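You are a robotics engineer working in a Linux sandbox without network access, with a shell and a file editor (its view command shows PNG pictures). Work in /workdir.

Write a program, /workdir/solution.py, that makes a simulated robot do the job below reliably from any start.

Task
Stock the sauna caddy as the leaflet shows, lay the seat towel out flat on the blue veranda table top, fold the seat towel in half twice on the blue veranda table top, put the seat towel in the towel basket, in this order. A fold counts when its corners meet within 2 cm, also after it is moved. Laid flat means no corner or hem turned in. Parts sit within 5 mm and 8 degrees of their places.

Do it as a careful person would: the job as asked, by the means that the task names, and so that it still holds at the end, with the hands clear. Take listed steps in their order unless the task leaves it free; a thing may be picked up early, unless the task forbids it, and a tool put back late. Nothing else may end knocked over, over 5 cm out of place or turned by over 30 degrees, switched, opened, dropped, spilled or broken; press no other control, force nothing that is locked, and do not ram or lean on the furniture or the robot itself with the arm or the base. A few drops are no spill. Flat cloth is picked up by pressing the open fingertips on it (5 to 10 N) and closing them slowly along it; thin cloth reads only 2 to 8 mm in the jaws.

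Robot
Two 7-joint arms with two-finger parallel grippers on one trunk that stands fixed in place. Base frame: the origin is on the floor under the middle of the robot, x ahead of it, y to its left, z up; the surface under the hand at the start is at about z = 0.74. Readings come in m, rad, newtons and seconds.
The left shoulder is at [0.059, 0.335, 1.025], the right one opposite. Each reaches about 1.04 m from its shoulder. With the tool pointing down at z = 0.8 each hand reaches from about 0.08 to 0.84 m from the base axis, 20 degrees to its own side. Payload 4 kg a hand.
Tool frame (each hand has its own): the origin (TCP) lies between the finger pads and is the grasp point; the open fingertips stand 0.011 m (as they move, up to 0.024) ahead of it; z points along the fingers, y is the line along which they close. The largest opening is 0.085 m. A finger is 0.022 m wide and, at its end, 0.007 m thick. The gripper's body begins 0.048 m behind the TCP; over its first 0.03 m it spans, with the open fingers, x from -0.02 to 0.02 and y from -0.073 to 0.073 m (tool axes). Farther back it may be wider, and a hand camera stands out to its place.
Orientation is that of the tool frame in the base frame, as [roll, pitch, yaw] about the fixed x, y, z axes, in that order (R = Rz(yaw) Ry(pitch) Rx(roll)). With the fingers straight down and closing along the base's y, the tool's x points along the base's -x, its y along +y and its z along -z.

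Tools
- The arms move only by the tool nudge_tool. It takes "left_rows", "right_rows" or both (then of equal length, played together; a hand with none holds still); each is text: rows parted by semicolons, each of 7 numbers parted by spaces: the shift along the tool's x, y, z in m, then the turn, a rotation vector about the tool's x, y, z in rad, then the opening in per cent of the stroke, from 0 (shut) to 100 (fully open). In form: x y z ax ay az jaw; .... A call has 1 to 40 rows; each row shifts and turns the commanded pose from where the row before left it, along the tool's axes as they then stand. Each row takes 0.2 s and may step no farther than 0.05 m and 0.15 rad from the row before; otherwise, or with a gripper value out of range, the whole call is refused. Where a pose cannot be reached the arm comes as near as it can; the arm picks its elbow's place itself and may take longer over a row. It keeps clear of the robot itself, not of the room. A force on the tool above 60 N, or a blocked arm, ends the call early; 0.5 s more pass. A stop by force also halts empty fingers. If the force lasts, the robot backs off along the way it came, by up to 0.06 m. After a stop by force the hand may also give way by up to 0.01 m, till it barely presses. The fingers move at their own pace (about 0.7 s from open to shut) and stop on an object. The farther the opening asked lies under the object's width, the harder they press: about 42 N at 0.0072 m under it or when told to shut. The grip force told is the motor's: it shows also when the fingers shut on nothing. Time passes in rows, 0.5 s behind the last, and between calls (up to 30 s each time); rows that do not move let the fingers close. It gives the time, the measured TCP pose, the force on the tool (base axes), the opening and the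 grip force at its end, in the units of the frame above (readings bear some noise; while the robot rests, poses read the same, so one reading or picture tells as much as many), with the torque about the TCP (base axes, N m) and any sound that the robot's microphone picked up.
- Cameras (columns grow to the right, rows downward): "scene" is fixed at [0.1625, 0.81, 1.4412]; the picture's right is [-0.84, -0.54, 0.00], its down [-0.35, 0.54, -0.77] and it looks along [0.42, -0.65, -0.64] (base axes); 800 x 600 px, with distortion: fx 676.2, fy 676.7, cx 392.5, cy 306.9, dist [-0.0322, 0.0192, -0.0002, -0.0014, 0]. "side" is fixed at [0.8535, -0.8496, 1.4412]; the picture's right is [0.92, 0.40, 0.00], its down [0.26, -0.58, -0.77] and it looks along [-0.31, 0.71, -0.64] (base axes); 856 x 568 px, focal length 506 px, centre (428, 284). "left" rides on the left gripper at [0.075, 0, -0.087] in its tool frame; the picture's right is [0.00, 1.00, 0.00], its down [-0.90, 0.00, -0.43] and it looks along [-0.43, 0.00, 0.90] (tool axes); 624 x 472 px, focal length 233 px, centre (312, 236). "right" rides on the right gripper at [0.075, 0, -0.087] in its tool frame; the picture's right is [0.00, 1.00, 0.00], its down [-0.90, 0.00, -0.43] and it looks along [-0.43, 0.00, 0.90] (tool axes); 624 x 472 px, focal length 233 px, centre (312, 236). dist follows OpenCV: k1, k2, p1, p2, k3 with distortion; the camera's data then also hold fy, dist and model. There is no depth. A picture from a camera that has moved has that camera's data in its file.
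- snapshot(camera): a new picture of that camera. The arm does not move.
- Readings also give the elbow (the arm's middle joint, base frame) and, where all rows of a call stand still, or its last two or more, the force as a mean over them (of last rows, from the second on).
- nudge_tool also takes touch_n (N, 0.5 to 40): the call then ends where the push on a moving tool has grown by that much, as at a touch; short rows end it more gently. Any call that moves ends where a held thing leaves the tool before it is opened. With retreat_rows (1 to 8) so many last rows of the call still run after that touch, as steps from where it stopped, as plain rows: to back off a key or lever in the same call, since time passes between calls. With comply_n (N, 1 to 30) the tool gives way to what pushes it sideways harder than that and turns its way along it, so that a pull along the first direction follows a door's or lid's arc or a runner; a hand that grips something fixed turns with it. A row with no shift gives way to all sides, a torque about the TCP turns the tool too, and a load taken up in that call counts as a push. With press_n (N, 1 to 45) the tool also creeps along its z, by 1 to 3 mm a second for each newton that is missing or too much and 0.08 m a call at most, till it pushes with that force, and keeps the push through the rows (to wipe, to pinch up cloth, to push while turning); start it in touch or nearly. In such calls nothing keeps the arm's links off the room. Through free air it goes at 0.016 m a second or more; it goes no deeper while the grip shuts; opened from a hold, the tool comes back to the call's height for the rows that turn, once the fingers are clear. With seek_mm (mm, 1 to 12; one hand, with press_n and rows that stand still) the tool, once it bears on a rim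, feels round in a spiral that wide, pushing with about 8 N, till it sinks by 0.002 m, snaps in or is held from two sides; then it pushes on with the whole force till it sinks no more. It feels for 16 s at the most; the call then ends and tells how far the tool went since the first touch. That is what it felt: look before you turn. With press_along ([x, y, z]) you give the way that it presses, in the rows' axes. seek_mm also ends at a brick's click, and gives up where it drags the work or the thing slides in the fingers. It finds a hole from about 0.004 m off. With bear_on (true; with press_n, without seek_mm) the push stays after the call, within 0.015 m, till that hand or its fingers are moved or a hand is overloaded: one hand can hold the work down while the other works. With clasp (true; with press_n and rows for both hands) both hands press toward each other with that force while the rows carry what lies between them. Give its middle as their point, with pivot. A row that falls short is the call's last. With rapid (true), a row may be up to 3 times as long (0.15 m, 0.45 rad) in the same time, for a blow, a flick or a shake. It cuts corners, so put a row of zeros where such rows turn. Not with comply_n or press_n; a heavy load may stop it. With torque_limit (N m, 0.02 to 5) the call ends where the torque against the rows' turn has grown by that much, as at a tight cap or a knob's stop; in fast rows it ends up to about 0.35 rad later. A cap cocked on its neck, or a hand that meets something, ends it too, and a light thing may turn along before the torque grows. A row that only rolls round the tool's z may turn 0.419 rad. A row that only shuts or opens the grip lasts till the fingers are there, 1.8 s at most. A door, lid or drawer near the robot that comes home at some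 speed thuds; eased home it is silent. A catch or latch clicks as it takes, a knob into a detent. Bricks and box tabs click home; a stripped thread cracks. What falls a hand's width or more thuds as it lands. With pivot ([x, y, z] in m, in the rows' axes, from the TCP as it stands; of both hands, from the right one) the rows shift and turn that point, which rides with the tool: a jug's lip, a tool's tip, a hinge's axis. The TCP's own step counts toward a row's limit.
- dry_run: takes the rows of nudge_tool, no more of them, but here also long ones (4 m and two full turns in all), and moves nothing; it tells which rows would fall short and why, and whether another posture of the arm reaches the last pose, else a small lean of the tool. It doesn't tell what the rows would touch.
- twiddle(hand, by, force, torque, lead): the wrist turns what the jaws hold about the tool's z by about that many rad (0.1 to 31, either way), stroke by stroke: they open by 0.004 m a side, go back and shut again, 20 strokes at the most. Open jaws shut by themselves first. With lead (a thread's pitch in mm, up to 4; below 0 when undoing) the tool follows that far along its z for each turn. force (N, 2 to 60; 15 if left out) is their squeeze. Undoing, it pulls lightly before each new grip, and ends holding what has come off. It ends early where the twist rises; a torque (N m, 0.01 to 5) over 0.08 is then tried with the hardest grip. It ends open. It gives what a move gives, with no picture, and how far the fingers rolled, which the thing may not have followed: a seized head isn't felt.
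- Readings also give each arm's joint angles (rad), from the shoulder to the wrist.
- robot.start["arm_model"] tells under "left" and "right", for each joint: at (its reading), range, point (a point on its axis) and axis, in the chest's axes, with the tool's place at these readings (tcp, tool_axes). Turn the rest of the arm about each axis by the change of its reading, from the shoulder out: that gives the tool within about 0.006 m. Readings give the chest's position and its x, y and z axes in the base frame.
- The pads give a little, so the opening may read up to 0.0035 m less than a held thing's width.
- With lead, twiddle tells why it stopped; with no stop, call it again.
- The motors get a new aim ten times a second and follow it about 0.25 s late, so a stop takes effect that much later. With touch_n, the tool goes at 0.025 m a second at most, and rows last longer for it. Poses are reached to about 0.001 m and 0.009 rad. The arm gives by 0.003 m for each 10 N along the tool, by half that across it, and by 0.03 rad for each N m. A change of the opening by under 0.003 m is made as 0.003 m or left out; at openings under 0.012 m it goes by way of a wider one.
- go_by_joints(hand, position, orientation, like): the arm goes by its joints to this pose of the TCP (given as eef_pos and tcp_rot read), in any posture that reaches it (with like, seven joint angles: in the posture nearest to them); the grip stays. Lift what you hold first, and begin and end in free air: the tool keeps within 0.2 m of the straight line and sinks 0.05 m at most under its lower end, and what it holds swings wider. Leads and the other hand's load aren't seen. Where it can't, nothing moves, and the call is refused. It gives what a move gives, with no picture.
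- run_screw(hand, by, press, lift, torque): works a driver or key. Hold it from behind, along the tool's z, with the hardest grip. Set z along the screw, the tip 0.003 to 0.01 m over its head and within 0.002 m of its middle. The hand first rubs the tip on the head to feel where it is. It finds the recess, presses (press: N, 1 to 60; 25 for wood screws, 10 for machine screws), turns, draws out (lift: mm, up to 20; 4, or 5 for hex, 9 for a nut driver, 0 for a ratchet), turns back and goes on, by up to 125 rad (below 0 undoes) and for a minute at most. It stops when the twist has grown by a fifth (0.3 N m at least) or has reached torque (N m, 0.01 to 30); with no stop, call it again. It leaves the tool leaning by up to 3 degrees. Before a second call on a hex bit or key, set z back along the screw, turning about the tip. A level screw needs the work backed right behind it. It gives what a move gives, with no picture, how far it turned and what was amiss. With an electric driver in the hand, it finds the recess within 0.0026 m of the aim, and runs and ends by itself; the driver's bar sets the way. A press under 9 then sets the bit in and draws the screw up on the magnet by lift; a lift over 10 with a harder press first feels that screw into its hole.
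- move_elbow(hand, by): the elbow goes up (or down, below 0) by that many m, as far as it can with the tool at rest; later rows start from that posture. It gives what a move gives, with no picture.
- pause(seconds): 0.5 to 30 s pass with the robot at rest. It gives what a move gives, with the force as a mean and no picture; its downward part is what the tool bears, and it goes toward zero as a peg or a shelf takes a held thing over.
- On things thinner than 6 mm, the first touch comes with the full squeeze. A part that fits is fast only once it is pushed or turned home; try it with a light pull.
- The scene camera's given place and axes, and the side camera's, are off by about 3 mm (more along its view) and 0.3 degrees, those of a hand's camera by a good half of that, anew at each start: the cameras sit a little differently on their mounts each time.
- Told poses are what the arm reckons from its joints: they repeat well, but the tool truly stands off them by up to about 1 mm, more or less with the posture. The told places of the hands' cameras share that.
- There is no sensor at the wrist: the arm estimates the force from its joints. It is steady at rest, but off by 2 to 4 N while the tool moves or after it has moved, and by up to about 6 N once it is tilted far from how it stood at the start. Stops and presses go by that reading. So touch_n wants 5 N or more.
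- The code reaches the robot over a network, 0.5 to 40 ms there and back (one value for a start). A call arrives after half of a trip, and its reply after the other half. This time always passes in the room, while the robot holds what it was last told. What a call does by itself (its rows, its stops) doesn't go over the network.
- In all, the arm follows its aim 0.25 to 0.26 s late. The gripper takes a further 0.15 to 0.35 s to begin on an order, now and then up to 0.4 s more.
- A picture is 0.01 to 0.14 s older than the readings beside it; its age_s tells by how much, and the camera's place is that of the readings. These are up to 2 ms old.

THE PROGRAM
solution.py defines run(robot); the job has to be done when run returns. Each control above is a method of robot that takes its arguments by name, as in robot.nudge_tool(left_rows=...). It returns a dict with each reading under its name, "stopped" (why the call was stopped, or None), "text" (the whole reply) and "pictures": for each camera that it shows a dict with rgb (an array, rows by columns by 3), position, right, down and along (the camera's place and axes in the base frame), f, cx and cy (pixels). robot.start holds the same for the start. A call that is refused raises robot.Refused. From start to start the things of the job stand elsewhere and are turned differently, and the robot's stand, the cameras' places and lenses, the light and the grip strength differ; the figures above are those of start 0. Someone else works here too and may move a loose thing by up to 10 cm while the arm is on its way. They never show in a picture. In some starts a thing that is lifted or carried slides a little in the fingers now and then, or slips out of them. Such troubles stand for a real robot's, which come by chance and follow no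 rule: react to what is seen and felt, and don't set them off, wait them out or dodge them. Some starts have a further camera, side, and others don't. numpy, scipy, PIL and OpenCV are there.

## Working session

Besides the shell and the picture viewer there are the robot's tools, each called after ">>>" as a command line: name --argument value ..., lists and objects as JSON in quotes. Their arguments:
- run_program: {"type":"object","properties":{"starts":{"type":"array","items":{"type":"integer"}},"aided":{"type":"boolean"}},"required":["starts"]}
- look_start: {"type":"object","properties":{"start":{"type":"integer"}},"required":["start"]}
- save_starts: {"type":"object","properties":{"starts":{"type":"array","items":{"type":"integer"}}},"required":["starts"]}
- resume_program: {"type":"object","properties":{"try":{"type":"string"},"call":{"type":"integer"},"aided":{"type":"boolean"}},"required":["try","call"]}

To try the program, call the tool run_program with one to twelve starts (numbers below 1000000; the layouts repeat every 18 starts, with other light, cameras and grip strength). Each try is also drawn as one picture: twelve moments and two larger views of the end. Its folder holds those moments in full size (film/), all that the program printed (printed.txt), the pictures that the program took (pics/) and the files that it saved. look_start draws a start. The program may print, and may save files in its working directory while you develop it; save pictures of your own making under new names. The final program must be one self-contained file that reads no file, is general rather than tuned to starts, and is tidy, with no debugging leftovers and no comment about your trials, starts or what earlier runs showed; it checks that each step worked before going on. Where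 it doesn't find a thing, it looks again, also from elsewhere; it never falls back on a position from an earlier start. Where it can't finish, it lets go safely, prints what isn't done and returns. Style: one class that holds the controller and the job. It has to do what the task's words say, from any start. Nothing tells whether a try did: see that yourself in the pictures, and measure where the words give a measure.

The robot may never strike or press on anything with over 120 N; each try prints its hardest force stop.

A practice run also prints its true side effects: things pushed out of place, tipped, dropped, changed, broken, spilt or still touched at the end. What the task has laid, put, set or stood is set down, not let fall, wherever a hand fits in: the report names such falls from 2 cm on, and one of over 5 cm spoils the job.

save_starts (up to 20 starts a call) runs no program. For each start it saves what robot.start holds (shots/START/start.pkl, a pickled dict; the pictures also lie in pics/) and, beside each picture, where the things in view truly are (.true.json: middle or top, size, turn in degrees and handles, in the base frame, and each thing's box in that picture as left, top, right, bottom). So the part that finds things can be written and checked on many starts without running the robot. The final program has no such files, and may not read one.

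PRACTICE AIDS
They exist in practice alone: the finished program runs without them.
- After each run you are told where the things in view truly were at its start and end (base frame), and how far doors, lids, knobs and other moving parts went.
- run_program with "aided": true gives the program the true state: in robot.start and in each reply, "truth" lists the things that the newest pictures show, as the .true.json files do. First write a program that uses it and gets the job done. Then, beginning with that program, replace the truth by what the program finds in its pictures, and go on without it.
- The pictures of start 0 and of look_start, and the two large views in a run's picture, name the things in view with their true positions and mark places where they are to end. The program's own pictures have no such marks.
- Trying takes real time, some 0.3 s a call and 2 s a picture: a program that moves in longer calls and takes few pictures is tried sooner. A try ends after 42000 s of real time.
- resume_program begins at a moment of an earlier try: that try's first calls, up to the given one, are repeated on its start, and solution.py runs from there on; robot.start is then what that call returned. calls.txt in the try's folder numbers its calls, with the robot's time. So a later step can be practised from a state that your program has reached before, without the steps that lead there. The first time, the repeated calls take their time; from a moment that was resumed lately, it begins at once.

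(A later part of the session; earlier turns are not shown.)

```bash
cd /workdir && sed -n 590,1000p dev/core.py
```

```text
        self.goal = {hand: Pose(0, 0, 0, 0.0) for hand in SIDE}
        for hand in SIDE:
            self.resync(hand)
        self.caddy = None
        self.leaflet = None
        self.basket = None
        self.front = None
        self.site = None
        self.hold = None
        self.twist = {}
        self.last_lay = None
        self.nose = None
        self.stalled = 0
        self.balked = []
        self.loose = {}
        self.stocked = []
        self.done = 0

    # ---- arms ----

    def tool(self, hand):
        """The measured place and axes of a tool."""
        return (np.array(self.state[hand + "_eef_pos"]),
                Rotation.from_euler("xyz", self.state[hand + "_tcp_rot"]).as_matrix())

    def width(self, hand):
        return self.state[hand + "_gripper_width"]

    def resync(self, hand):
        """Take the measured pose as the hand's goal."""
        place, axes = self.tool(hand)
        yaw, pitch, roll = Rotation.from_matrix(axes * [-1, 1, -1]).as_euler("ZYX")
        old = self.goal[hand]
        self.goal[hand] = Pose(*place, old.yaw + wrap(yaw - old.yaw), -pitch, roll, old.gap)

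    def move(self, paths, pace=0.045, rest=0, stroking=False, **options):
        """Lead each hand of `paths` through its list of poses. Returns whether they arrived.

        Hands that are stroking go on when the robot stops them because cloth has slid off their fingers."""
        at = {hand: self.tool(hand) for hand in paths}
        rows = [{hand: Pose(*at[hand][0], *self.goal[hand][3:]) for hand in paths}]
        for leg in zip(*paths.values()):
            begin, change = rows[-1], {hand: np.subtract(end, rows[-1][hand]) for hand, end in zip(paths, leg)}
            count = int(np.ceil(max(max(np.linalg.norm(way[:3]) / pace, np.linalg.norm(way[3:6]) / 0.12, 1) for way in change.values())))
            rows += [{hand: Pose(*(begin[hand] + share * change[hand]))._replace(gap=end.gap) for hand, end in zip(paths, leg)}
                     for share in np.arange(1, count + 1) / count]
        self.goal.update(rows[-1])
        rows = rows[1:] + rows[-1:] * rest
        while rows:
            texts = {hand + "_rows": row_text(at[hand], [row[hand] for row in rows[:40]]) for hand in paths}
            self.state = self.robot.nudge_tool(**texts, **options)
            slid = stroking and re.search(r"row (\d+).*left the tool", self.state["stopped"] or "")
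            if slid:
                at, rows = {hand: self.tool(hand) for hand in paths}, rows[max(int(slid[1]) - 1, 1):]
            elif self.state["stopped"] or any(np.linalg.norm(self.tool(hand)[0] - pose[:3]) > 0.015 for hand, pose in rows[:40][-1].items()):
                break
            else:
                at, rows = {hand: (pose[:3], tool_axes(pose)) for hand, pose in rows[:40][-1].items()}, rows[40:]
        arrived = not (rows and self.state["stopped"])
        for hand in paths:
            (place, axes), goal = self.tool(hand), self.goal[hand]
            miss = np.linalg.norm(place - goal[:3])
            if self.state["stopped"] or miss > 0.01 or Rotation.from_matrix(axes.T @ tool_axes(goal)).magnitude() > 0.025:
                self.resync(hand)
            arrived = arrived and miss < 0.015
        return arrived

    def go(self, hand, *poses, **options):
        return self.move({hand: poses}, **options)

    def rise(self, hand, z):
        if self.goal[hand].z < z:
            self.go(hand, self.goal[hand]._replace(z=z))

    def set_gap(self, hand, gap, rest=1):
        """Move only the fingers."""
        self.goal[hand] = self.goal[hand]._replace(gap=gap)
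        row = f"0 0 0 0 0 0 {100 * np.clip(gap / STROKE, 0, 1):.1f}"
        self.state = self.robot.nudge_tool(**{hand + "_rows": "; ".join([row] * (1 + rest))})

    def wrist_yaw(self, hand, place, yaw):
        """The turn equal to yaw that the wrist can reach at a place, and how far it is from the wrist's ends."""
        azimuth = bearing(np.subtract(place[:2], SHOULDER[hand][:2]))
        wound = (SIDE[hand] * (yaw - azimuth) + 0.3) % (2 * np.pi) - 0.3
        return azimuth + SIDE[hand] * wound, min(wound - 0.12, 5.45 - wound)

    def spare_reach(self, hand, pose):
        """How far a pose lies inside what the arm's length and the wrist's bend allow."""
        arm = wrist(pose) - SHOULDER[hand]
        span = np.linalg.norm(arm)
        slant = np.arccos(np.clip((span ** 2 + FOREARM ** 2 - UPPER_ARM ** 2) / (2 * span * FOREARM), -1, 1))
        return min(0.728 - span, span - 0.245, 0.2 * (1.95 + slant - np.arccos(arm @ tool_axes(pose)[:, 2] / span)))

    def park_pose(self, hand):
        return Pose(0.4, 0.3 * SIDE[hand], 1.12, 0.2 * SIDE[hand], gap=self.goal[hand].gap)

    def home(self, hand):
        """Go to the parking place in the usual posture."""
        pose = self.park_pose(hand)
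        self.rise(hand, 1.05)
        self.state = self.robot.go_by_joints(hand=hand, position=list(pose[:3]), like=POSTURE,
                                             orientation=Rotation.from_matrix(tool_axes(pose)).as_euler("xyz").tolist())
        self.goal[hand] = pose
        self.resync(hand)

    # ---- pictures ----

    def look(self, hand):
        """A picture from a hand's camera, with its gradients and a mask of what the fingers leave free."""
        picture = self.robot.snapshot(camera=hand)["pictures"][hand]
        return self.make_view(hand, picture, self.tool(hand), self.width(hand))

    def make_view(self, hand, picture, tool, gap):
        rgb = np.asarray(picture["rgb"], np.float32) / 255
        told = np.array(picture["position"]), np.array([picture[key] for key in ("right", "down", "along")])
        view = remounted(dict(hand=hand, rgb=rgb, told=told, f=picture["f"], tool=tool,
                              centre=np.array([picture["cx"], picture["cy"]]) - 0.5), self.mount[hand])
        soft = view["soft"] = cv2.GaussianBlur(np.sqrt(rgb), (0, 0), 0.7)
        view["gx"], view["gy"] = (cv2.Sobel(soft, cv2.CV_32F, *order) / 8 for order in ((1, 0), (0, 1)))
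        logs = np.log(soft ** 2 + 0.02)
        view["tint"] = np.dstack([logs[..., 0] - logs[..., 1], logs[..., 2] - logs[..., 1], logs.max(-1)])
        free = np.ones(rgb.shape[:2], np.float32)
        for box in hand_boxes(gap)[:6]:
            corners = project(view, tool[0] + box_points([box], 1.0) @ tool[1].T)
            cv2.fillConvexPoly(free, cv2.convexHull(corners.astype(np.int32)), 0)
        view["free"] = cv2.erode(free, np.ones((9, 9), np.uint8), borderType=cv2.BORDER_CONSTANT, borderValue=0)
        return view

    # ---- the caddy ----

    def spot_caddy(self, view):
        """The caddy's frame by a match of its light top and dark holes, and how good the match is."""
        cell = 0.004
        grid = plane_grid(view["origin"][:2] - 0.6, view["origin"][:2] + 0.6, cell)
        pixels = project(view, raised(grid, CADDY_TOP))
        red = np.sqrt(cv2.GaussianBlur(view["rgb"][..., 0], (0, 0), 1.0))
        free = sample(view["free"], pixels)
        image = free * sample(red, pixels) + (1 - free) * 0.6
        patch = plane_grid((-0.184, -0.184), (0.186, 0.186), cell)
        best = (-1.0, None)
        for yaw in np.arange(0, 2 * np.pi, np.pi / 36):
            local = patch @ spin(yaw)
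            outside = (np.abs(local) - np.array(CADDY_SIZE) / 2).max(-1)
            wood = outside < 0
            for part in PARTS:
                wood &= np.linalg.norm(local - part.hole, axis=-1) > radius(part) + HOLE_PLAY
            counted = (outside < 0.012).astype(np.float32)
            stencil = counted * (wood - wood.sum() / counted.sum()).astype(np.float32)
            total, squares = (cv2.filter2D(values, -1, counted) for values in (image, image ** 2))
            spread = np.sqrt(np.maximum(squares - total ** 2 / counted.sum(), 0) + 0.002 * counted.sum())
            match = cv2.filter2D(image, -1, stencil) / (spread * np.linalg.norm(stencil))
            peak = np.unravel_index(np.argmax(match), match.shape)
            if match[peak] > best[0]:
                best = match[peak], np.r_[grid[peak], yaw]
        return best[1], best[0]

    def caddy_hits(self, view, frame, reach):
        """Where the caddy's edges show near their expected pixels: indices, pixels and normals."""
        points, tangents = caddy_edges()
        pixels, normals = image_normals(view, raised(placed(frame, points), CADDY_TOP), raised(tangents @ spin(frame[2]).T, 0))
        offsets = np.arange(-reach - 1, reach + 1.01, 0.5)
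        lines = pixels[:, None] + offsets[:, None] * normals[:, None]
        profile = sample(cv2.GaussianBlur(view["rgb"][..., 0], (0, 0), 0.6), lines)
        fall = profile[:, :-2] - profile[:, 2:]
        peak = 1 + np.argmax(fall[:, 1:-1], axis=1)
        before, at, after = (fall[np.arange(len(fall)), peak + k] for k in (-1, 0, 1))
        offset = offsets[peak + 1] + 0.25 * np.clip((after - before) / np.maximum(2 * at - before - after, 1e-6), -1, 1)
        clear = sample(view["free"], lines).min(1) > 0.5
        found = np.flatnonzero(clear & (at > 0.02) & (at >= before) & (at >= after))
        return found, (pixels + offset[:, None] * normals)[found], normals[found], clear.sum()

    def fit_caddy(self, views, frame, reaches=(5, 2.5, 1.5), calibrate=False):
        """Fit the caddy's frame to its edges, and the camera's mount too if asked. Returns frame and support."""
        hand, points = views[0]["hand"], caddy_edges()[0]
        values = np.r_[frame, 0.0, self.mount[hand]]
        free = 10 if calibrate else 4
        doubt = np.r_[0.02, 0.02, 0.2, 0.3, 0.002, 0.002, 0.004, [0.004] * 3]
        expected = np.r_[frame, np.zeros(7)]

        def misses(trial, hits, softness):
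            trial = np.r_[trial, values[free:]]
            rims = raised(placed(trial, points), CADDY_TOP)
            gaps = np.concatenate([((project(remounted(view, trial[4:]), rims[found]) - pixels) * normals).sum(1) + trial[3]
                                   for view, (found, pixels, normals, _) in zip(views, hits)])
            return np.r_[gaps / (1 + (gaps / softness) ** 2) ** 0.35, 0.6 * ((trial - expected) / doubt)[:free]]

        for reach in reaches:
            hits = [self.caddy_hits(remounted(view, values[4:]), values, reach) for view in views]
            fit = least_squares(misses, values[:free], args=(hits, reach / 4), x_scale=doubt[:free], max_nfev=15)
            values[:free] = fit.x
        support = np.sum(np.abs(misses(fit.x, hits, np.inf)[:-free]) < 0.7) / max(sum(hit[3] for hit in hits), 60)
        if calibrate and support > 0.5 and np.all(np.abs(values[4:]) < 4 * doubt[4:]):
            self.mount[hand] = values[4:]
        return values[:3], support

    def find_caddy(self, view):
        """The caddy's frame in a picture, tried both ways round, and its support."""
        frame = self.spot_caddy(view)[0]
        flipped = np.r_[placed(frame, (0, 0.009)), frame[2] + np.pi]
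        guesses = [frame, flipped] + ([] if self.caddy is None else [self.caddy])
        return max((self.fit_caddy([view], guess) for guess in guesses), key=lambda fit: fit[1])

    def calibrate(self, views):
        """See the caddy from three more sides, to learn its place and how the left camera truly sits."""
        views = list(views)
        base = self.wrist_yaw("left", self.caddy, bearing(self.caddy[:2] - SHOULDER["left"][:2]) + 0.25)[0]
        for turn, z in ((0.0, 0.97), (1.5, 0.92), (3.0, 0.95)):
            self.go("left", Pose(*self.caddy[:2], z, base + turn), rest=2)
            views.append(self.look("left"))
        frame, support = self.fit_caddy(views, self.caddy, (8, 4, 2, 1.5), calibrate=True)
        self.note("calibrated", frame, support, self.mount["left"] * 1000)
        if self.mount["left"].any():
            self.caddy = frame

    # ---- picking and placing ----

    def obstacles(self, spared):
        """All but one part, as upright posts: rows of x, y, radius, top."""
        posts = [(*place, radius(part), TABLE + height(part)) for part, place in self.loose.items() if part != spared]
        posts += [(*placed(self.caddy, part.hole), radius(part), CADDY_FLOOR + height(part))
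                  for part in self.stocked if part != spared]
        if self.leaflet is not None:
            face = plane_grid((0.0, -0.21), (0.181, 0.211), 0.015).reshape(-1, 2)
            posts += list(np.c_[placed(self.leaflet, face), np.full(len(face), 0.01), TABLE + 0.015 + 1.45 * face[:, 0]])
        if self.basket is not None:
            posts += [(*place, 0.005, TABLE + BASKET[2]) for place in spaced(placed(self.basket, SQUARE * BASKET[:2]), 0.01)]
            posts += [(*place, 0.003, CADDY_TOP) for place in spaced(placed(self.caddy, SQUARE * CADDY_SIZE), 0.01)]
        return np.array(posts).reshape(-1, 4)

    def clearance(self, pose, cloud, posts):
        """The least distance between a hand's points at a pose and the posts."""
        points = pose[:3] + cloud @ tool_axes(pose).T
        beside = np.linalg.norm(points[:, None, :2] - posts[:, :2], axis=-1) - posts[:, 2]
        return np.maximum(beside, points[:, None, 2] - posts[:, 3]).min(initial=1.0)

    def plan_grip(self, part, foot, pitches, play):
        """The pose in which the left hand best holds a part that stands at a place."""
        gap = 2 * radius(part) + 2 * play
        cloud = np.vstack([box_points(hand_boxes(gap)[:6], 0.012), box_points(hand_boxes(gap)[6:], 0.025)])
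        posts = self.obstacles(part)
        posts = posts[np.linalg.norm(posts[:, :2] - foot[:2], axis=1) < 0.2]
        best = (-np.inf, None)
        for pitch in pitches:
            level = foot[2] + part.tips + 0.011 * abs(np.sin(pitch)) + tip_reach(2 * radius(part)) * np.cos(pitch)
            for angle in np.arange(0, 2 * np.pi, np.pi / 24):
                yaw, slack = self.wrist_yaw("left", foot, angle)
                pose = Pose(*foot[:2], level, yaw, pitch, 0.0, gap)
                spare = self.spare_reach("left", pose._replace(z=level + TALLEST + 0.02 - TABLE))
                if slack > 0 and spare > 0:
                    merit = (min(self.clearance(pose, cloud, posts), 0.018) - 0.012 * abs(pitch)
                             - 0.0008 * abs(yaw - self.goal["left"].yaw) - 0.0004 * abs(yaw - 1.5))
                    if merit > best[0]:
                        best = merit, pose
        return best[1]

    def survey(self, turn):
        """Pictures of the table's left half; each turn takes them from other places."""
        views = []
        dx, dy = 0.05 * min(turn, 1) * heading(2.4 * turn)
        self.home("left")
        for x, y, pitch in ((0.38, 0.42, 0.2), (0.35, 0.26, 0.1), (0.38, 0.06, 0.2), (0.57, 0.1, 0.0), (0.58, 0.42, 0.0)):
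            place = np.array([x + dx, y + dy])
            self.go("left", Pose(*place, 1.07, max(bearing(place - SHOULDER["left"][:2]) + 0.25, 0.0), pitch), rest=1)
            views.append(self.look("left"))
        return views

    def find_parts(self, views):
        """Note where the parts stand that are not yet in the caddy."""
        grid = plane_grid((0.18, -0.25), (0.9, 0.76), 0.002)
        taken = (np.abs(within(self.caddy, grid)) < np.add(CADDY_SIZE, 0.03) / 2).all(-1)
        if self.leaflet is not None:
            local = within(self.leaflet, grid)
            taken |= (local[..., 0] > -0.01) & (np.abs(local[..., 1]) < LEAFLET[1] / 2)
        guesses = []
        for part in PARTS:
            if part not in self.stocked:
                rings = ring_match(views, part, grid, 0.002) * ~taken
                best = peaks(rings, 60, 5)
                feet = raised(grid[best], TABLE)
                for foot in feet[np.argsort(-rings[best] * (0.15 + colour_match(views, part, feet)))[:5]]:
                    foot, support = locate_part(views, part, foot, 0.005)
                    guesses.append((support ** 2 * colour_match(views, part, foot[None])[0], support, part, foot[:2]))
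        self.loose = {}
        for merit, support, part, place in sorted(guesses, key=lambda guess: -guess[0]):
            apart = all(np.linalg.norm(place - other) > 0.03 for other in self.loose.values())
            if part not in self.loose and apart and support > 0.3 and merit > 0.035:
                self.loose[part] = place
                self.note("found", part.name, place, round(support, 2), round(merit, 3))

    def take_stock(self, turn):
        """Find the caddy, the leaflet and the loose parts. Returns whether the caddy was found."""
        views = self.survey(turn)
        leaflet, contrast = find_leaflet(views)
        if contrast > 0.3:
            self.leaflet = leaflet
        caddy, support = max((self.find_caddy(view) for view in (views[0], views[-1])), key=lambda fit: fit[1])
        self.note("leaflet", leaflet, round(contrast, 2), "caddy", caddy, round(support, 2))
        if support < 0.45:
            return False
        self.caddy = caddy
        if not self.mount["left"].any():
            self.calibrate([views[0], views[-1]])
            views = [remounted(view, self.mount["left"]) for view in views]
        self.find_parts(views)
        return True

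    def holds(self, part):
        return abs(self.width("left") - 2 * radius(part) + 0.001) < 0.0035

    def pick(self, part):
        """Grip a standing part. Returns the hand's pose, or None if the part is not where it was."""
        foot = raised(self.loose[part], TABLE)
        grip = self.plan_grip(part, foot, (0.0, 0.2, -0.2, 0.35, -0.35), 0.008)
        if grip is None:
            return None
        hover = grip._replace(z=TALLEST + 0.045 + 0.04 * abs(grip.pitch))
        now = self.goal["left"]
        self.go("left", now._replace(z=max(now.z, hover.z)), hover, rest=1)
        seen, support = locate_part([self.look("left")], part, foot, 0.012)
        self.note("hover", part.name, np.round(grip, 3), np.round((seen - foot) * 1000, 1), round(support, 2))
        if support < 0.3:
            return None
        grip = grip._replace(x=seen[0], y=seen[1])
        self.go("left", grip._replace(z=hover.z - 0.015))
        if self.go("left", grip, touch_n=8):
            self.set_gap("left", 2 * radius(part) - 0.006)
            self.note("shut", self.width("left"), self.state["left_finger_force"])
            if self.holds(part):
                return self.goal["left"]
            self.set_gap("left", grip.gap)
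        self.go("left", self.goal["left"]._replace(z=hover.z))
        return None

    def check_caddy(self):
        """Look whether the caddy still stands where it stood, and follow it if it has moved a little."""
        frame, support = self.fit_caddy([self.look("left")], self.caddy, (4, 2, 1.5))
        self.note("caddy", np.round((frame - self.caddy) * 1000, 1), round(support, 2))
        if support > 0.4:
            self.caddy = frame
        return support > 0.25 and np.linalg.norm(frame[:2] - self.caddy[:2]) < 0.0015

    def seat(self, part, pose):
        """Lower the held part into its hole, feeling round it if the part meets the rim."""
        hole = placed(self.caddy, part.hole)
        for offset in ((0, 0), (0.002, 0), (-0.002, 0), (0, 0.002), (0, -0.002), (0.004, 0), (-0.004, 0)):
            x, y = placed(np.r_[hole, pose.yaw], offset)
            aim = pose._replace(x=x, y=y)
            self.go("left", self.goal["left"]._replace(z=pose.z + 0.024), aim._replace(z=pose.z + 0.024), rest=1)
            self.go("left", aim._replace(z=pose.z - 0.004), touch_n=6)
            self.note("down", offset, np.round((self.tool("left")[0] - aim[:3]) * 1000, 1))
            if self.tool("left")[0][2] < pose.z + 0.011:
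                return True
        return False

    def let_go(self, part):
        self.set_gap("left", 2 * radius(part) + 0.008)
        self.rise("left", TALLEST + 0.045 + 0.04 * abs(self.goal["left"].pitch))

    def stock(self, part):
        """Move a part from the table to its hole. Returns whether it sits there."""
        grip = self.pick(part)
        if grip is None:
            return False
        hole = raised(placed(self.caddy, part.hole), CADDY_FLOOR)
        pose = self.plan_grip(part, hole, (grip.pitch,), 0.004)
        lifted = grip._replace(z=grip.z + TALLEST + 0.012 - TABLE)
        if pose is not None and self.go("left", lifted) and self.holds(part):
            pose = pose._replace(gap=grip.gap)
            if self.go("left", pose._replace(z=lifted.z), rest=1) and self.holds(part) and self.check_caddy():
                x, y = placed(self.caddy, part.hole)
                self.go("left", pose._replace(x=x, y=y, z=pose.z + 0.035), rest=1)
                if self.holds(part) and self.check_caddy() and self.seat(part, pose):
                    self.let_go(part)
                    hole[:2] = placed(self.caddy, part.hole)
                    seen, support = locate_part([self.look("left")], part, hole, 0.006)
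                    self.note("after", np.round((seen - hole) * 1000, 1), round(support, 2))
                    return support > 0.25
        if self.holds(part):
            self.go("left", self.goal["left"]._replace(z=lifted.z), lifted, grip._replace(z=grip.z + 0.02))
            self.go("left", grip._replace(z=grip.z - 0.004), touch_n=6)
        self.let_go(part)
        return False

    def stock_caddy(self):
        """Put the parts in their holes in the leaflet's order, looking anew after each setback."""
        for turn in range(10):
            if self.take_stock(turn):
                for part in PARTS[len(self.stocked):]:
                    if part not in self.loose or not self.stock(part):
                        self.note("SETBACK", part.name)
                        break
                    del self.loose[part]
                    self.stocked.append(part)
                else:
                    return True
        return False

    # ---- seeing the towel ----

    def room(self, points):
        """How far table points lie from the front edge, the basket, the caddy and the leaflet."""
        def from_box(frame, size):
            return np.linalg.norm(np.maximum(np.abs(within(frame, points)) - np.array(size[:2]) / 2, 0), axis=-1)

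        stand = np.r_[placed(self.leaflet, (0.2, 0.0)), self.leaflet[2]]
        return np.stack([points[..., 0] - self.front, from_box(self.basket, BASKET), from_box(self.caddy, CADDY_SIZE),
                         from_box(stand, (0.4, LEAFLET[1]))], -1)

    def look_down(self, hand, place, z):
        """A picture of the table round a place, at which the fingers point from a height."""
        away = unit(place - SHOULDER[hand][:2])
```

```bash
cd /workdir && sed -n 1000,1370p dev/core.py
```

```text
        away = unit(place - SHOULDER[hand][:2])
        yaw = SIDE[hand] * max(0.0, SIDE[hand] * bearing(away) + 0.25)
        for back in np.arange(0, 0.3, 0.01):
            pose = self.leaning(hand, place - back * away, z - TABLE, yaw, STROKE)
            if (z - TABLE) * np.linalg.norm(tool_axes(pose)[:2, 2]) < back + 0.005:
                break
        self.go(hand, pose, rest=2)
        return self.look(hand)

    def find_site(self):
        """Find the basket and the table's edge, and choose where the towel is to lie. Returns whether that worked."""
        for turn in range(4):
            shift = 0.05 * min(turn, 1) * heading(2.4 * turn)
            views = [self.look_down("right", shift + place, 1.12) for place in ((0.36, -0.2), (0.55, -0.3))]
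            front, (basket, contrast) = table_front(views[0]), find_basket(views)
            self.note("front", front, "basket", basket, round(contrast, 2))
            if front is not None and contrast > 0.4:
                self.front, self.basket = front, basket
                sites = plane_grid((0.35, -0.25), (0.65, 0.25), 0.005).reshape(-1, 2)
                spare = self.room(sites[:, None] + spaced(SQUARE * TOWEL[::-1], 0.02)).min(1) - (0.055, 0.08, 0.09, 0.06)
                crowding = np.sum(np.minimum(spare, 0) ** 2, axis=1) + 0.02 * np.sum((sites - (0.48, 0.0)) ** 2, axis=1)
                self.site = sites[np.argmin(crowding)]
                self.note("site", self.site, spare[np.argmin(crowding)])
                self.park("right")
                return True
        return False

    def map_towel(self, view):
        grid = plane_grid((self.front, self.basket[1] - 0.2), (self.front + TABLE_DEPTH - 0.05, self.caddy[1] + 0.1), CELL)
        room = self.room(grid)
        blueness = sample(view["tint"], project(view, raised(grid, TABLE)))[..., 1]
        wood = cv2.dilate(np.uint8(blueness < np.percentile(blueness, 80) - 0.55), np.ones((5, 5))) > 0
        return map_cloth(view, grid, np.all(room >= (0.005, 0.0, 0.008, 0.008), axis=-1) & ~(wood & (room[..., 1] < 0.05)))

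    def see_towel(self, place, z=1.13, hand="left"):
        """Look at the towel, from higher up or farther aside until all of it shows."""
        cloth = None
        for turn in range(4):
            cloth = self.map_towel(self.look_down(hand, place + (0.01, 0.0), min(z + 0.04 * turn, 1.2)))
            if cloth is None:
                place = self.site + 0.12 * heading(2.4 * turn)
            elif cloth.cut:
                place = (cloth.outline.min(0) + cloth.outline.max(0)) / 2
            else:
                break
        self.tell("round")
        return cloth

    def follow_basket(self):
        """Look where the basket stands now."""
        basket, contrast = find_basket([self.look_down("right", self.basket[:2], 1.08)], *(self.basket + np.outer((-1, 1), (0.13, 0.13, 0.6))))
        self.note("basket now", np.round(1000 * (basket - self.basket)), round(contrast, 2))
        if contrast > 0.4:
            self.basket = basket

    # ---- handling the towel ----

    def leaning(self, hand, place, lift, yaw, gap, tilt=(0.0, 0.0), other=None):
        """The most upright reachable pose with the fingertips over a place, clear of the other arm if its pose is given.

        Near the table both fingertips stay equally high, but for a tilt that is asked."""
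        azimuth = bearing(np.subtract(place, SHOULDER[hand][:2]))
        yaw = azimuth + SIDE[hand] * np.clip(SIDE[hand] * (yaw - azimuth), 0.13, 5.4)
        away = heading(azimuth - yaw) * np.sign(np.linalg.norm(place - SHOULDER[hand][:2]) - 0.35)
        ways = [unit(away * (1, 0)), away] if lift < 0.03 and gap > 0.037 else [away]
        for way, lean in ((way, lean) for way in ways for lean in np.arange(0, 0.6 if way[1] == 0 else 1.2, 0.02)):
            ahead, aside = np.sin(lean) * way + tilt @ spin(yaw)
            pose = Pose(0, 0, 0, yaw, np.arcsin(np.clip(ahead / np.sqrt(1 - aside ** 2), -1, 1)), np.arcsin(aside), gap)
            axes = tool_axes(pose)
            tips = raised(place, TABLE + lift + np.abs(axes[2, :2]) @ (0.011, gap / 2 + 0.005))
            pose = Pose(*(tips - tip_reach(gap) * axes[:, 2]), *pose[3:])
            clear = other is None or cdist([wrist(pose)], forearm(OTHER[hand], other)).min() > 0.115
            if clear and self.spare_reach(hand, pose) > 0.012:
                break
        return pose

    def nearest_yaw(self, hand, place, way):
        """The yaw nearest to the hand's own in which its fingers close along a way."""
        yaws = [self.wrist_yaw(hand, place, bearing(way) + turn) for turn in (np.pi / 2, -np.pi / 2)]
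        return sorted(yaws, key=lambda choice: abs(choice[0] - self.goal[hand].yaw) + 10 * (choice[1] < 0))[0][0]

    def fits(self, hand, pose):
        """Whether a hand reaches a pose and has room there."""
        posts = self.obstacles(None)
        posts = posts[np.linalg.norm(posts[:, :2] - pose[:2], axis=1) < 0.2]
        return self.spare_reach(hand, pose) > 0.01 and self.clearance(pose, box_points(hand_boxes(pose.gap), 0.02), posts) > 0.004

    def apart(self, *poses):
        """The least distance between the hands in two poses."""
        one, other = (pose[:3] + box_points(hand_boxes(pose.gap), 0.025) @ tool_axes(pose).T for pose in poses)
        return cdist(one, other).min()

    def park(self, *hands):
        """Take empty hands up and out of the way."""
        paths = {}
        for hand in hands:
            now = self.goal[hand]
            paths[hand] = [now if now.z > 0.88 else self.leaning(hand, now[:2], 0.13, now.yaw, now.gap),
                           self.park_pose(hand)._replace(gap=STROKE)]
        arrived = self.move(paths)
        for hand in hands:
            if not arrived or np.abs(np.subtract(self.state[hand + "_joint angles"], POSTURE)[[0, 2, 4]]).max() > 0.9:
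                self.note("HOME", hand, self.state[hand + "_joint angles"])
                self.home(hand)

    def make_way_for(self, hand):
        """Swing the other arm out, so that a hand can work all over the table."""
        self.park(*SIDE)
        self.go(OTHER[hand], Pose(0.3, -0.6 * SIDE[hand], 1.12, -1.1 * SIDE[hand]))

    def hands_at(self, hold, gap):
        places = {hand: hold[:2] + SIDE[hand] * hold.span / 2 * heading(hold.angle) for hand in SIDE}
        poses = {}
        for hand in sorted(SIDE, key=lambda hand: -places[hand][0]):
            tilt = hold.tilt * forward(hold) - SIDE[hand] * 3 * max(0.0, 0.17 - hold.span) * heading(hold.angle)
            poses[hand] = self.leaning(hand, places[hand], hold.lift, hold.angle + self.twist[hand], gap, tilt, poses.get(OTHER[hand]))
        return {hand: poses[hand] for hand in SIDE}

    def carry(self, *holds, gap=0.0, pace=0.04, **options):
        """Lead both hands together through some holds. Returns whether they arrived."""
        steps = []
        for hold in holds:
            change = np.subtract(hold, self.hold)
            count = int(np.ceil(max((np.linalg.norm(change[:3]) + abs(change[4]) / 2) / pace, abs(change[3]) / 0.1, 1)))
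            steps += [self.hands_at(Hold(*(self.hold + change * (k + 1) / count)), gap) for k in range(count)]
            self.hold = hold
        return self.move({hand: [step[hand] for step in steps] for hand in SIDE}, **options)

    def measure_hold(self):
        """Take the hold from where the shut fingertips are."""
        self.hold = hold_between(*(place + tip_reach(0) * axes[:, 2] - TABLE * UP for place, axes in map(self.tool, SIDE)))

    def grips(self, *hands):
        return all(self.goal[hand].gap == 0 and 0.0007 < self.width(hand) < 0.014 for hand in hands)

    def pinch(self, poses, drift=(0.0, 0.0), most=STROKE):
        """Close the fingertips slowly along the cloth and ease it off the table. Returns whether all hands have cloth.

        With a drift, the hands move that way as they close, so that the fingers on that side stand still."""
        closing = {}
        for hand, pose in poses.items():
            self.go(hand, pose._replace(z=pose.z - 0.006), touch_n=6)
            self.note("touch", hand, np.round(pose, 3), round(self.tool(hand)[0][2] - pose.z, 4))
            gaps = np.linspace(pose.gap, 0.0, 1 + round(pose.gap / 0.0056))
            late = np.r_[gaps[0], gaps[:-1]]  # the fingers follow a row behind the arm
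            sag = np.abs(tool_axes(pose)[2, 1:]) @ [late / 2, [tip_reach(gap) for gap in late]]
            levels = self.tool(hand)[0][2] - 0.0035 + 0.8 * (sag - sag[0])
            places = pose[:2] + np.outer(pose.gap - late, drift) / 2 + np.outer(np.arange(len(gaps)) % 2, 0.001 * heading(pose.yaw))
            closing[hand] = [Pose(*place, z, *pose[3:6], gap) for place, z, gap in zip(places, levels, gaps)]
        self.move(closing, rest=3, stroking=True)
        self.note("shut", [(self.width(hand), self.state[hand + "_ft_force"]) for hand in poses])
        if max(map(self.width, poses)) > most:
            self.peek(*poses)
            return False
        self.move({hand: [path[-1]._replace(z=path[-1].z + rise) for rise in np.geomspace(0.0015, 0.02, 9)]
                   for hand, path in closing.items()}, rest=1)
        self.note("eased", [self.width(hand) for hand in poses])
        self.peek(*poses)
        return self.grips(*poses)

    def turn_up(self, hand, edge, inward, yaw, floor, pin, shove):
        """Turn an edge up like a page and take it by its faces. Returns whether the hand has cloth.

        The inner finger rests on the cloth's top, at `floor` and `pin` inside, while the outer one shoves the edge in and then lifts it."""
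        def at(outer, outer_z, inner, inner_z):
            tilt = (inner_z - outer_z) / np.hypot(inner - outer + 0.007, inner_z - outer_z)
            return self.leaning(hand, edge + (outer + inner) / 2 * inward, min(outer_z, inner_z) + 0.002 * abs(tilt), yaw,
                                (inner - outer) / np.sqrt(1 - tilt ** 2), tilt * inward)

        first, lip, clear = at(-0.008, 0.0, pin, floor), shove + PAGE_TURN[-1][0], floor + 0.0027
        steps = [at(outer, -0.0015, pin, floor - 0.0015) for outer in np.linspace(-0.008, shove, 4)]
        steps += [at(shove + outer, z - 0.001, pin, floor - 0.001) for outer, z in PAGE_TURN]
        steps += [at(lip, clear + 0.0025, pin, clear), at(lip, clear, (lip + pin) / 2, clear)] + [at(lip + 0.002, clear, lip + 0.002, clear)] * 3
        if not self.go(hand, *(first._replace(z=first.z + lift) for lift in (0.08, 0.02)), rest=1):
            return False
        self.go(hand, first._replace(z=first.z - 0.006), touch_n=6)
        level = self.tool(hand)[0][2] - first.z
        self.note("level", hand, round(level, 4))
        self.go(hand, *(Pose(*(late[:3] + raised(0.001 * (k % 2) * heading(yaw), level)), *late[3:6], step.gap)
                        for k, (late, step) in enumerate(zip(steps[:1] + steps, steps))), rest=2, stroking=True)
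        self.note("eased", [self.width(hand)])
        return self.grips(hand)

    def drop(self, *hands):
        """Open the fingers where they are and leave."""
        self.move({hand: [self.goal[hand]._replace(z=self.goal[hand].z + 0.001, gap=0.03)] for hand in hands}, rest=3)
        self.park(*hands)

    def pinch_tip(self, hand, tip, inward):
        """Pinch the cloth just inside a tip of its outline, and deeper in if that fails."""
        for depth in (0.02, 0.035, 0.06):
            place = tip + depth * inward
            pose = self.leaning(hand, place, 0.0, self.nearest_yaw(hand, place, inward), 0.04)
            if self.fits(hand, pose) and pose.x > self.front + 0.015 and self.apart(pose, self.goal[OTHER[hand]]) > 0.03:
                above = self.leaning(hand, place, 0.14, pose.yaw, pose.gap)
                if self.go(hand, above, pose._replace(z=pose.z + 0.04)) and self.pinch({hand: pose}):
                    return True
                self.set_gap(hand, 0.04, rest=2)
                self.go(hand, above)
        return False

    def choose_twist(self, holds, gap):
        """Turn each hand's camera inward or outward, so that both have room in some holds. Returns whether they do."""
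        options = {hand: [] for hand in SIDE}
        for halves in range(-1, 4):
            self.twist = {hand: SIDE[hand] * np.pi * halves for hand in SIDE}
            for hand in SIDE:
                poses = [self.hands_at(hold, gap)[hand] for hold in holds]
                strain = max(abs(pose.yaw - hold.angle - self.twist[hand]) for pose, hold in zip(poses, holds))
                if strain < 0.5 and all(self.fits(hand, pose) for pose in poses):
                    options[hand].append((self.twist[hand], 0.05 * strain + 0.0005 * halves, poses))
        best = -np.inf
        for (left, left_cost, left_poses), (right, right_cost, right_poses) in product(*options.values()):
            apart = min(0.05, *map(self.apart, left_poses, right_poses))
            if apart > 0.02 and apart - left_cost - right_cost > best:
                best, self.twist = apart - left_cost - right_cost, {"left": left, "right": right}
        return best > -np.inf

    def plan_lay(self, grip, gap, end, way, length, sweep):
        """The holds that lift cloth till a length hangs free, draw it down along a way to an end and sweep on from there.

        Away from the robot it is drawn up over the table's edge, which combs its free hem out.
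        Returns None where the hands have no room."""
        if way[0] > 0.5:
            high = Hold(max(self.front - 0.04, CROSSBAR + 0.016), end.y, length + 0.05, end.angle, grip.span)
            down = [high._replace(lift=length - 0.065), high._replace(x=self.front + 0.02, lift=length - 0.06),
                    high._replace(x=self.front + 0.45 * length, lift=0.72 * length)]
        else:
            high = Hold(*(end[:2] - (length + 0.035) * way), length + 0.05, end.angle, grip.span)
            down = [high._replace(lift=length + 0.012), shifted(high, 0.05 * way)._replace(lift=length - 0.012)]
        plan = Lay(grip, [Hold(*(2 * np.array(grip[:2]) + high[:2]) / 3, high.lift, grip.angle, grip.span), high],
                   down + [shifted(end, -0.02 * way, 0.022), end], [shifted(end, ahead * way)._replace(lift=lift) for ahead, lift in sweep])
        if grip.x - grip.span / 2 * abs(np.cos(grip.angle)) > self.front + 0.012 and self.choose_twist([grip, *plan.up, *plan.down, *plan.off], gap):
            return plan
        self.note("no room", np.round(grip, 3), np.round(end, 3))
        return None

    def approach(self, hold, gap):
        """Bring both open hands over a hold. Returns whether they got there."""
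        self.park(*SIDE)
        self.hold = Hold(0.45, 0.0, 0.25, np.pi / 2, 0.5)
        ready = self.move({hand: [pose] for hand, pose in self.hands_at(self.hold, gap).items()})
        ready = ready and self.carry(hold._replace(lift=0.14), gap=gap)
        self.hold = hold._replace(lift=0.02)
        return ready

    def pinch_pair(self, hold, gap, most=0.009):
        """Pinch the cloth at both places of a hold, whose tilt pins it under the forward or the rear fingers.

        Returns whether both jaws have cloth."""
        poses, drift = self.hands_at(hold, gap), np.sign(hold.tilt) * forward(hold)
        ready = self.approach(hold, gap) and self.move({hand: [pose._replace(z=pose.z + 0.025)] for hand, pose in poses.items()}, rest=1)
        self.hold = shifted(self.hold, gap / 2 * drift)
        return ready and self.pinch(poses, drift, most)

    def lay(self, plan, gap):
        """Pinch the cloth and carry out a planned lay. Returns whether both hands kept it to the end."""
        if not self.pinch_pair(plan.grip, gap):
            self.drop(*SIDE)
            return False
        held = self.carry(self.hold._replace(lift=0.05), *plan.up, rest=5) and self.grips(*SIDE)
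        self.note("hung", held, [self.width(hand) for hand in SIDE])
        held = held and self.carry(plan.down[0], pace=0.02, rest=1)
        if held and self.carry(*plan.down[1:], pace=0.025) and self.grips(*SIDE):
            self.release(*plan.off)
            return True
        self.abandon()
        return False

    def release(self, hold, *sweep):
        """Open the fingers on the way to a hold, sweep on through more holds, and leave."""
        self.carry(hold, gap=0.03, rest=3)
        if sweep:
            self.carry(*sweep, gap=0.03, pace=0.012)
        self.carry(self.hold._replace(lift=0.15, tilt=0.0), gap=0.03)
        self.park(*SIDE)

    def abandon(self):
        """Set down in the clear whatever the hands still hold."""
        holding = [hand for hand in SIDE if self.grips(hand)]
        if holding and all(self.goal[hand].gap == 0 for hand in SIDE):
            self.measure_hold()
            aside = sum(SIDE[hand] for hand in holding) * self.hold.span / 2
            self.carry(self.hold._replace(lift=max(self.hold.lift, 0.25)),
                       Hold(self.site[0], self.site[1] - aside / 2, 0.4, np.pi / 2, self.hold.span))
        if len(holding) == 2:
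            self.carry(Hold(self.site[0] + 0.08, self.site[1], 0.02, np.pi / 2, min(self.hold.span, 0.3)))
        elif holding:
            hand = holding[0]
            self.park(OTHER[hand])
            self.go(hand, *(self.leaning(hand, self.site + (ahead, SIDE[hand] * aside), lift, 0.0, 0.0)
                            for ahead, aside, lift in ((0.0, -0.05, 0.4), (0.05, 0.12, 0.02))))
        self.drop(*SIDE)

    def draw_out(self, hand):
        """Hang the towel from one hand, draw it along the table, and pinch its tail with the other hand."""
        way = np.array([0.0, SIDE[hand]])
        here, line = np.array(self.goal[hand][:2]), self.site + (0.02, 0.0)
        self.go(OTHER[hand], self.park_pose(OTHER[hand])._replace(y=line[1] - 0.45 * SIDE[hand], yaw=-0.6 * SIDE[hand]))
        self.go(hand, self.leaning(hand, (2 * here + line) / 3, 0.2, self.goal[hand].yaw, 0.0),
                self.leaning(hand, line - 0.18 * way, 0.55, 0.0, 0.0), rest=4)
        if not self.grips(hand):
            return False
        self.go(hand, *(self.leaning(hand, line + along * way, lift, 0.0, 0.0) for along, lift in ((0.0, 0.4), (0.19, 0.19), (0.23, 0.16))),
                pace=0.035)
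        cloth = self.map_towel(self.look_down(OTHER[hand], line - 0.16 * way + (0.03, 0.0), 1.02)) if self.grips(hand) else None
        self.tell("kite")
        if cloth is None:
            return False
        tail = find_tip(cloth, -way)
        corners = [corner for corner in find_corners(cloth) if (corner[0] - tail[0]) @ way < 0.05]
        self.note("corners", np.round(corners, 3).tolist())
        return self.pinch_tip(OTHER[hand], *min(corners or [tail], key=lambda corner: corner[0] @ way))

    def stretch(self):
        """Lift the towel by both hands and part them until it is taut. Returns whether both still have it."""
        self.measure_hold()
        self.twist = {hand: np.pi * np.round(self.goal[hand].yaw / np.pi) - np.pi / 2 for hand in SIDE}
        place = np.array(self.goal["left"][:2]), np.array(self.goal["right"][:2])
        self.move({hand: [self.leaning(hand, at, 0.17, self.twist[hand] + self.hold.angle, 0.0)] for hand, at in zip(SIDE, place)})
        self.hold = self.hold._replace(lift=0.17)
        if self.grips(*SIDE) and self.carry(Hold(*self.site, 0.3, np.pi / 2, min(self.hold.span, 0.3))):
            self.carry(self.hold._replace(span=0.51), touch_n=5)
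            self.measure_hold()
            self.note("span", self.hold.span)
            self.carry(self.hold._replace(span=self.hold.span - 0.012))
        return self.grips(*SIDE)

    def open_heap(self, cloth, turn):
        """Take the towel by a tip and by the corner that then hangs lowest, and lay it down stretched between them."""
        middle = cloth.outline.mean(0)
        tips = sorted((find_tip(cloth, heading(angle)) for angle in np.arange(0, 2 * np.pi, np.pi / 8)),
                      key=lambda found: -np.linalg.norm(found[0] - middle))
        tips = [(tip, inward) for tip, inward in tips[2 * (turn % 4):]
                if np.all(self.room(tip + 0.02 * inward) > (0.02, 0.06, 0.07, 0.05))]
        tip, inward = tips[0] if tips else (middle, unit(self.site - middle))
        hand = "left" if tip[1] > middle[1] else "right"
        self.park(*SIDE)
        if not self.pinch_tip(hand, tip, inward):
            return self.park(hand)
        for passes in range(3):
            if not (self.draw_out(hand) and self.stretch()):
                return self.abandon()
            if self.hold.span > 0.36 or passes == 2:
                break
            self.carry(self.hold._replace(lift=0.06, span=min(self.hold.span, 0.28)))
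            self.drop(hand)
            hand = OTHER[hand]
        line = self.site + (0.11, 0.0) + np.arange(-0.3, 0.3, 0.005)[:, None] * (0, 1)
        free = line[np.all(self.room(line) > (0.0, 0.075, 0.085, 0.045), axis=1) | (np.abs(line - self.site)[:, 1] < 0.15)]
        end = Hold(*free.mean(0), 0.008, np.pi / 2, min(self.hold.span, np.ptp(free[:, 1])))
        if not self.carry(shifted(end, (-0.3, 0.0), 0.31)._replace(span=self.hold.span), shifted(end, (-0.12, 0.0), 0.12), end, pace=0.03):
            return self.abandon()
        self.release(end)

    def lay_by_hem(self, cloth, hem, kind):
        """Take a hem with both hands and lay the towel out behind it. Returns whether there was room to try.

        The hands keep away from the corners, which would stay creased, except from sharp ones, where the layers meet."""
        line, depth, gap = hem.line, 0.046, 0.058
        inward = leftward(line[-1] - line[0])
        for margin, short in product((0.065, 0.035), depth + np.array([0.0, 0.02, 0.04])):
            ends = [spaced(way, 0.016 if unit(leg(cloth, way[0], 0.07)) @ unit(leg(cloth, way[0], -0.07)) > 0.35 else margin)[1]
                    for way in (line, line[::-1])]
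            right, left = sorted(ends, key=lambda end: end[1] + 0.4 * end[0] * (line[0, 1] + line[-1, 1]) / 2)
            edge = hold_between(*raised([left, right], 0.0))
            facing = np.sign(inward @ forward(edge))
            grip = shifted(edge, (depth - gap / 2) * facing * forward(edge))._replace(tilt=0.05 * facing)
            angle = np.pi / 2 if kind != "side" else 0.0 if left[0] > right[0] else np.pi
            way = heading(angle + np.pi / 2 if kind == "side" else np.pi * (kind == "near"))
            ahead = np.sign(way @ heading(angle - np.pi / 2))
```

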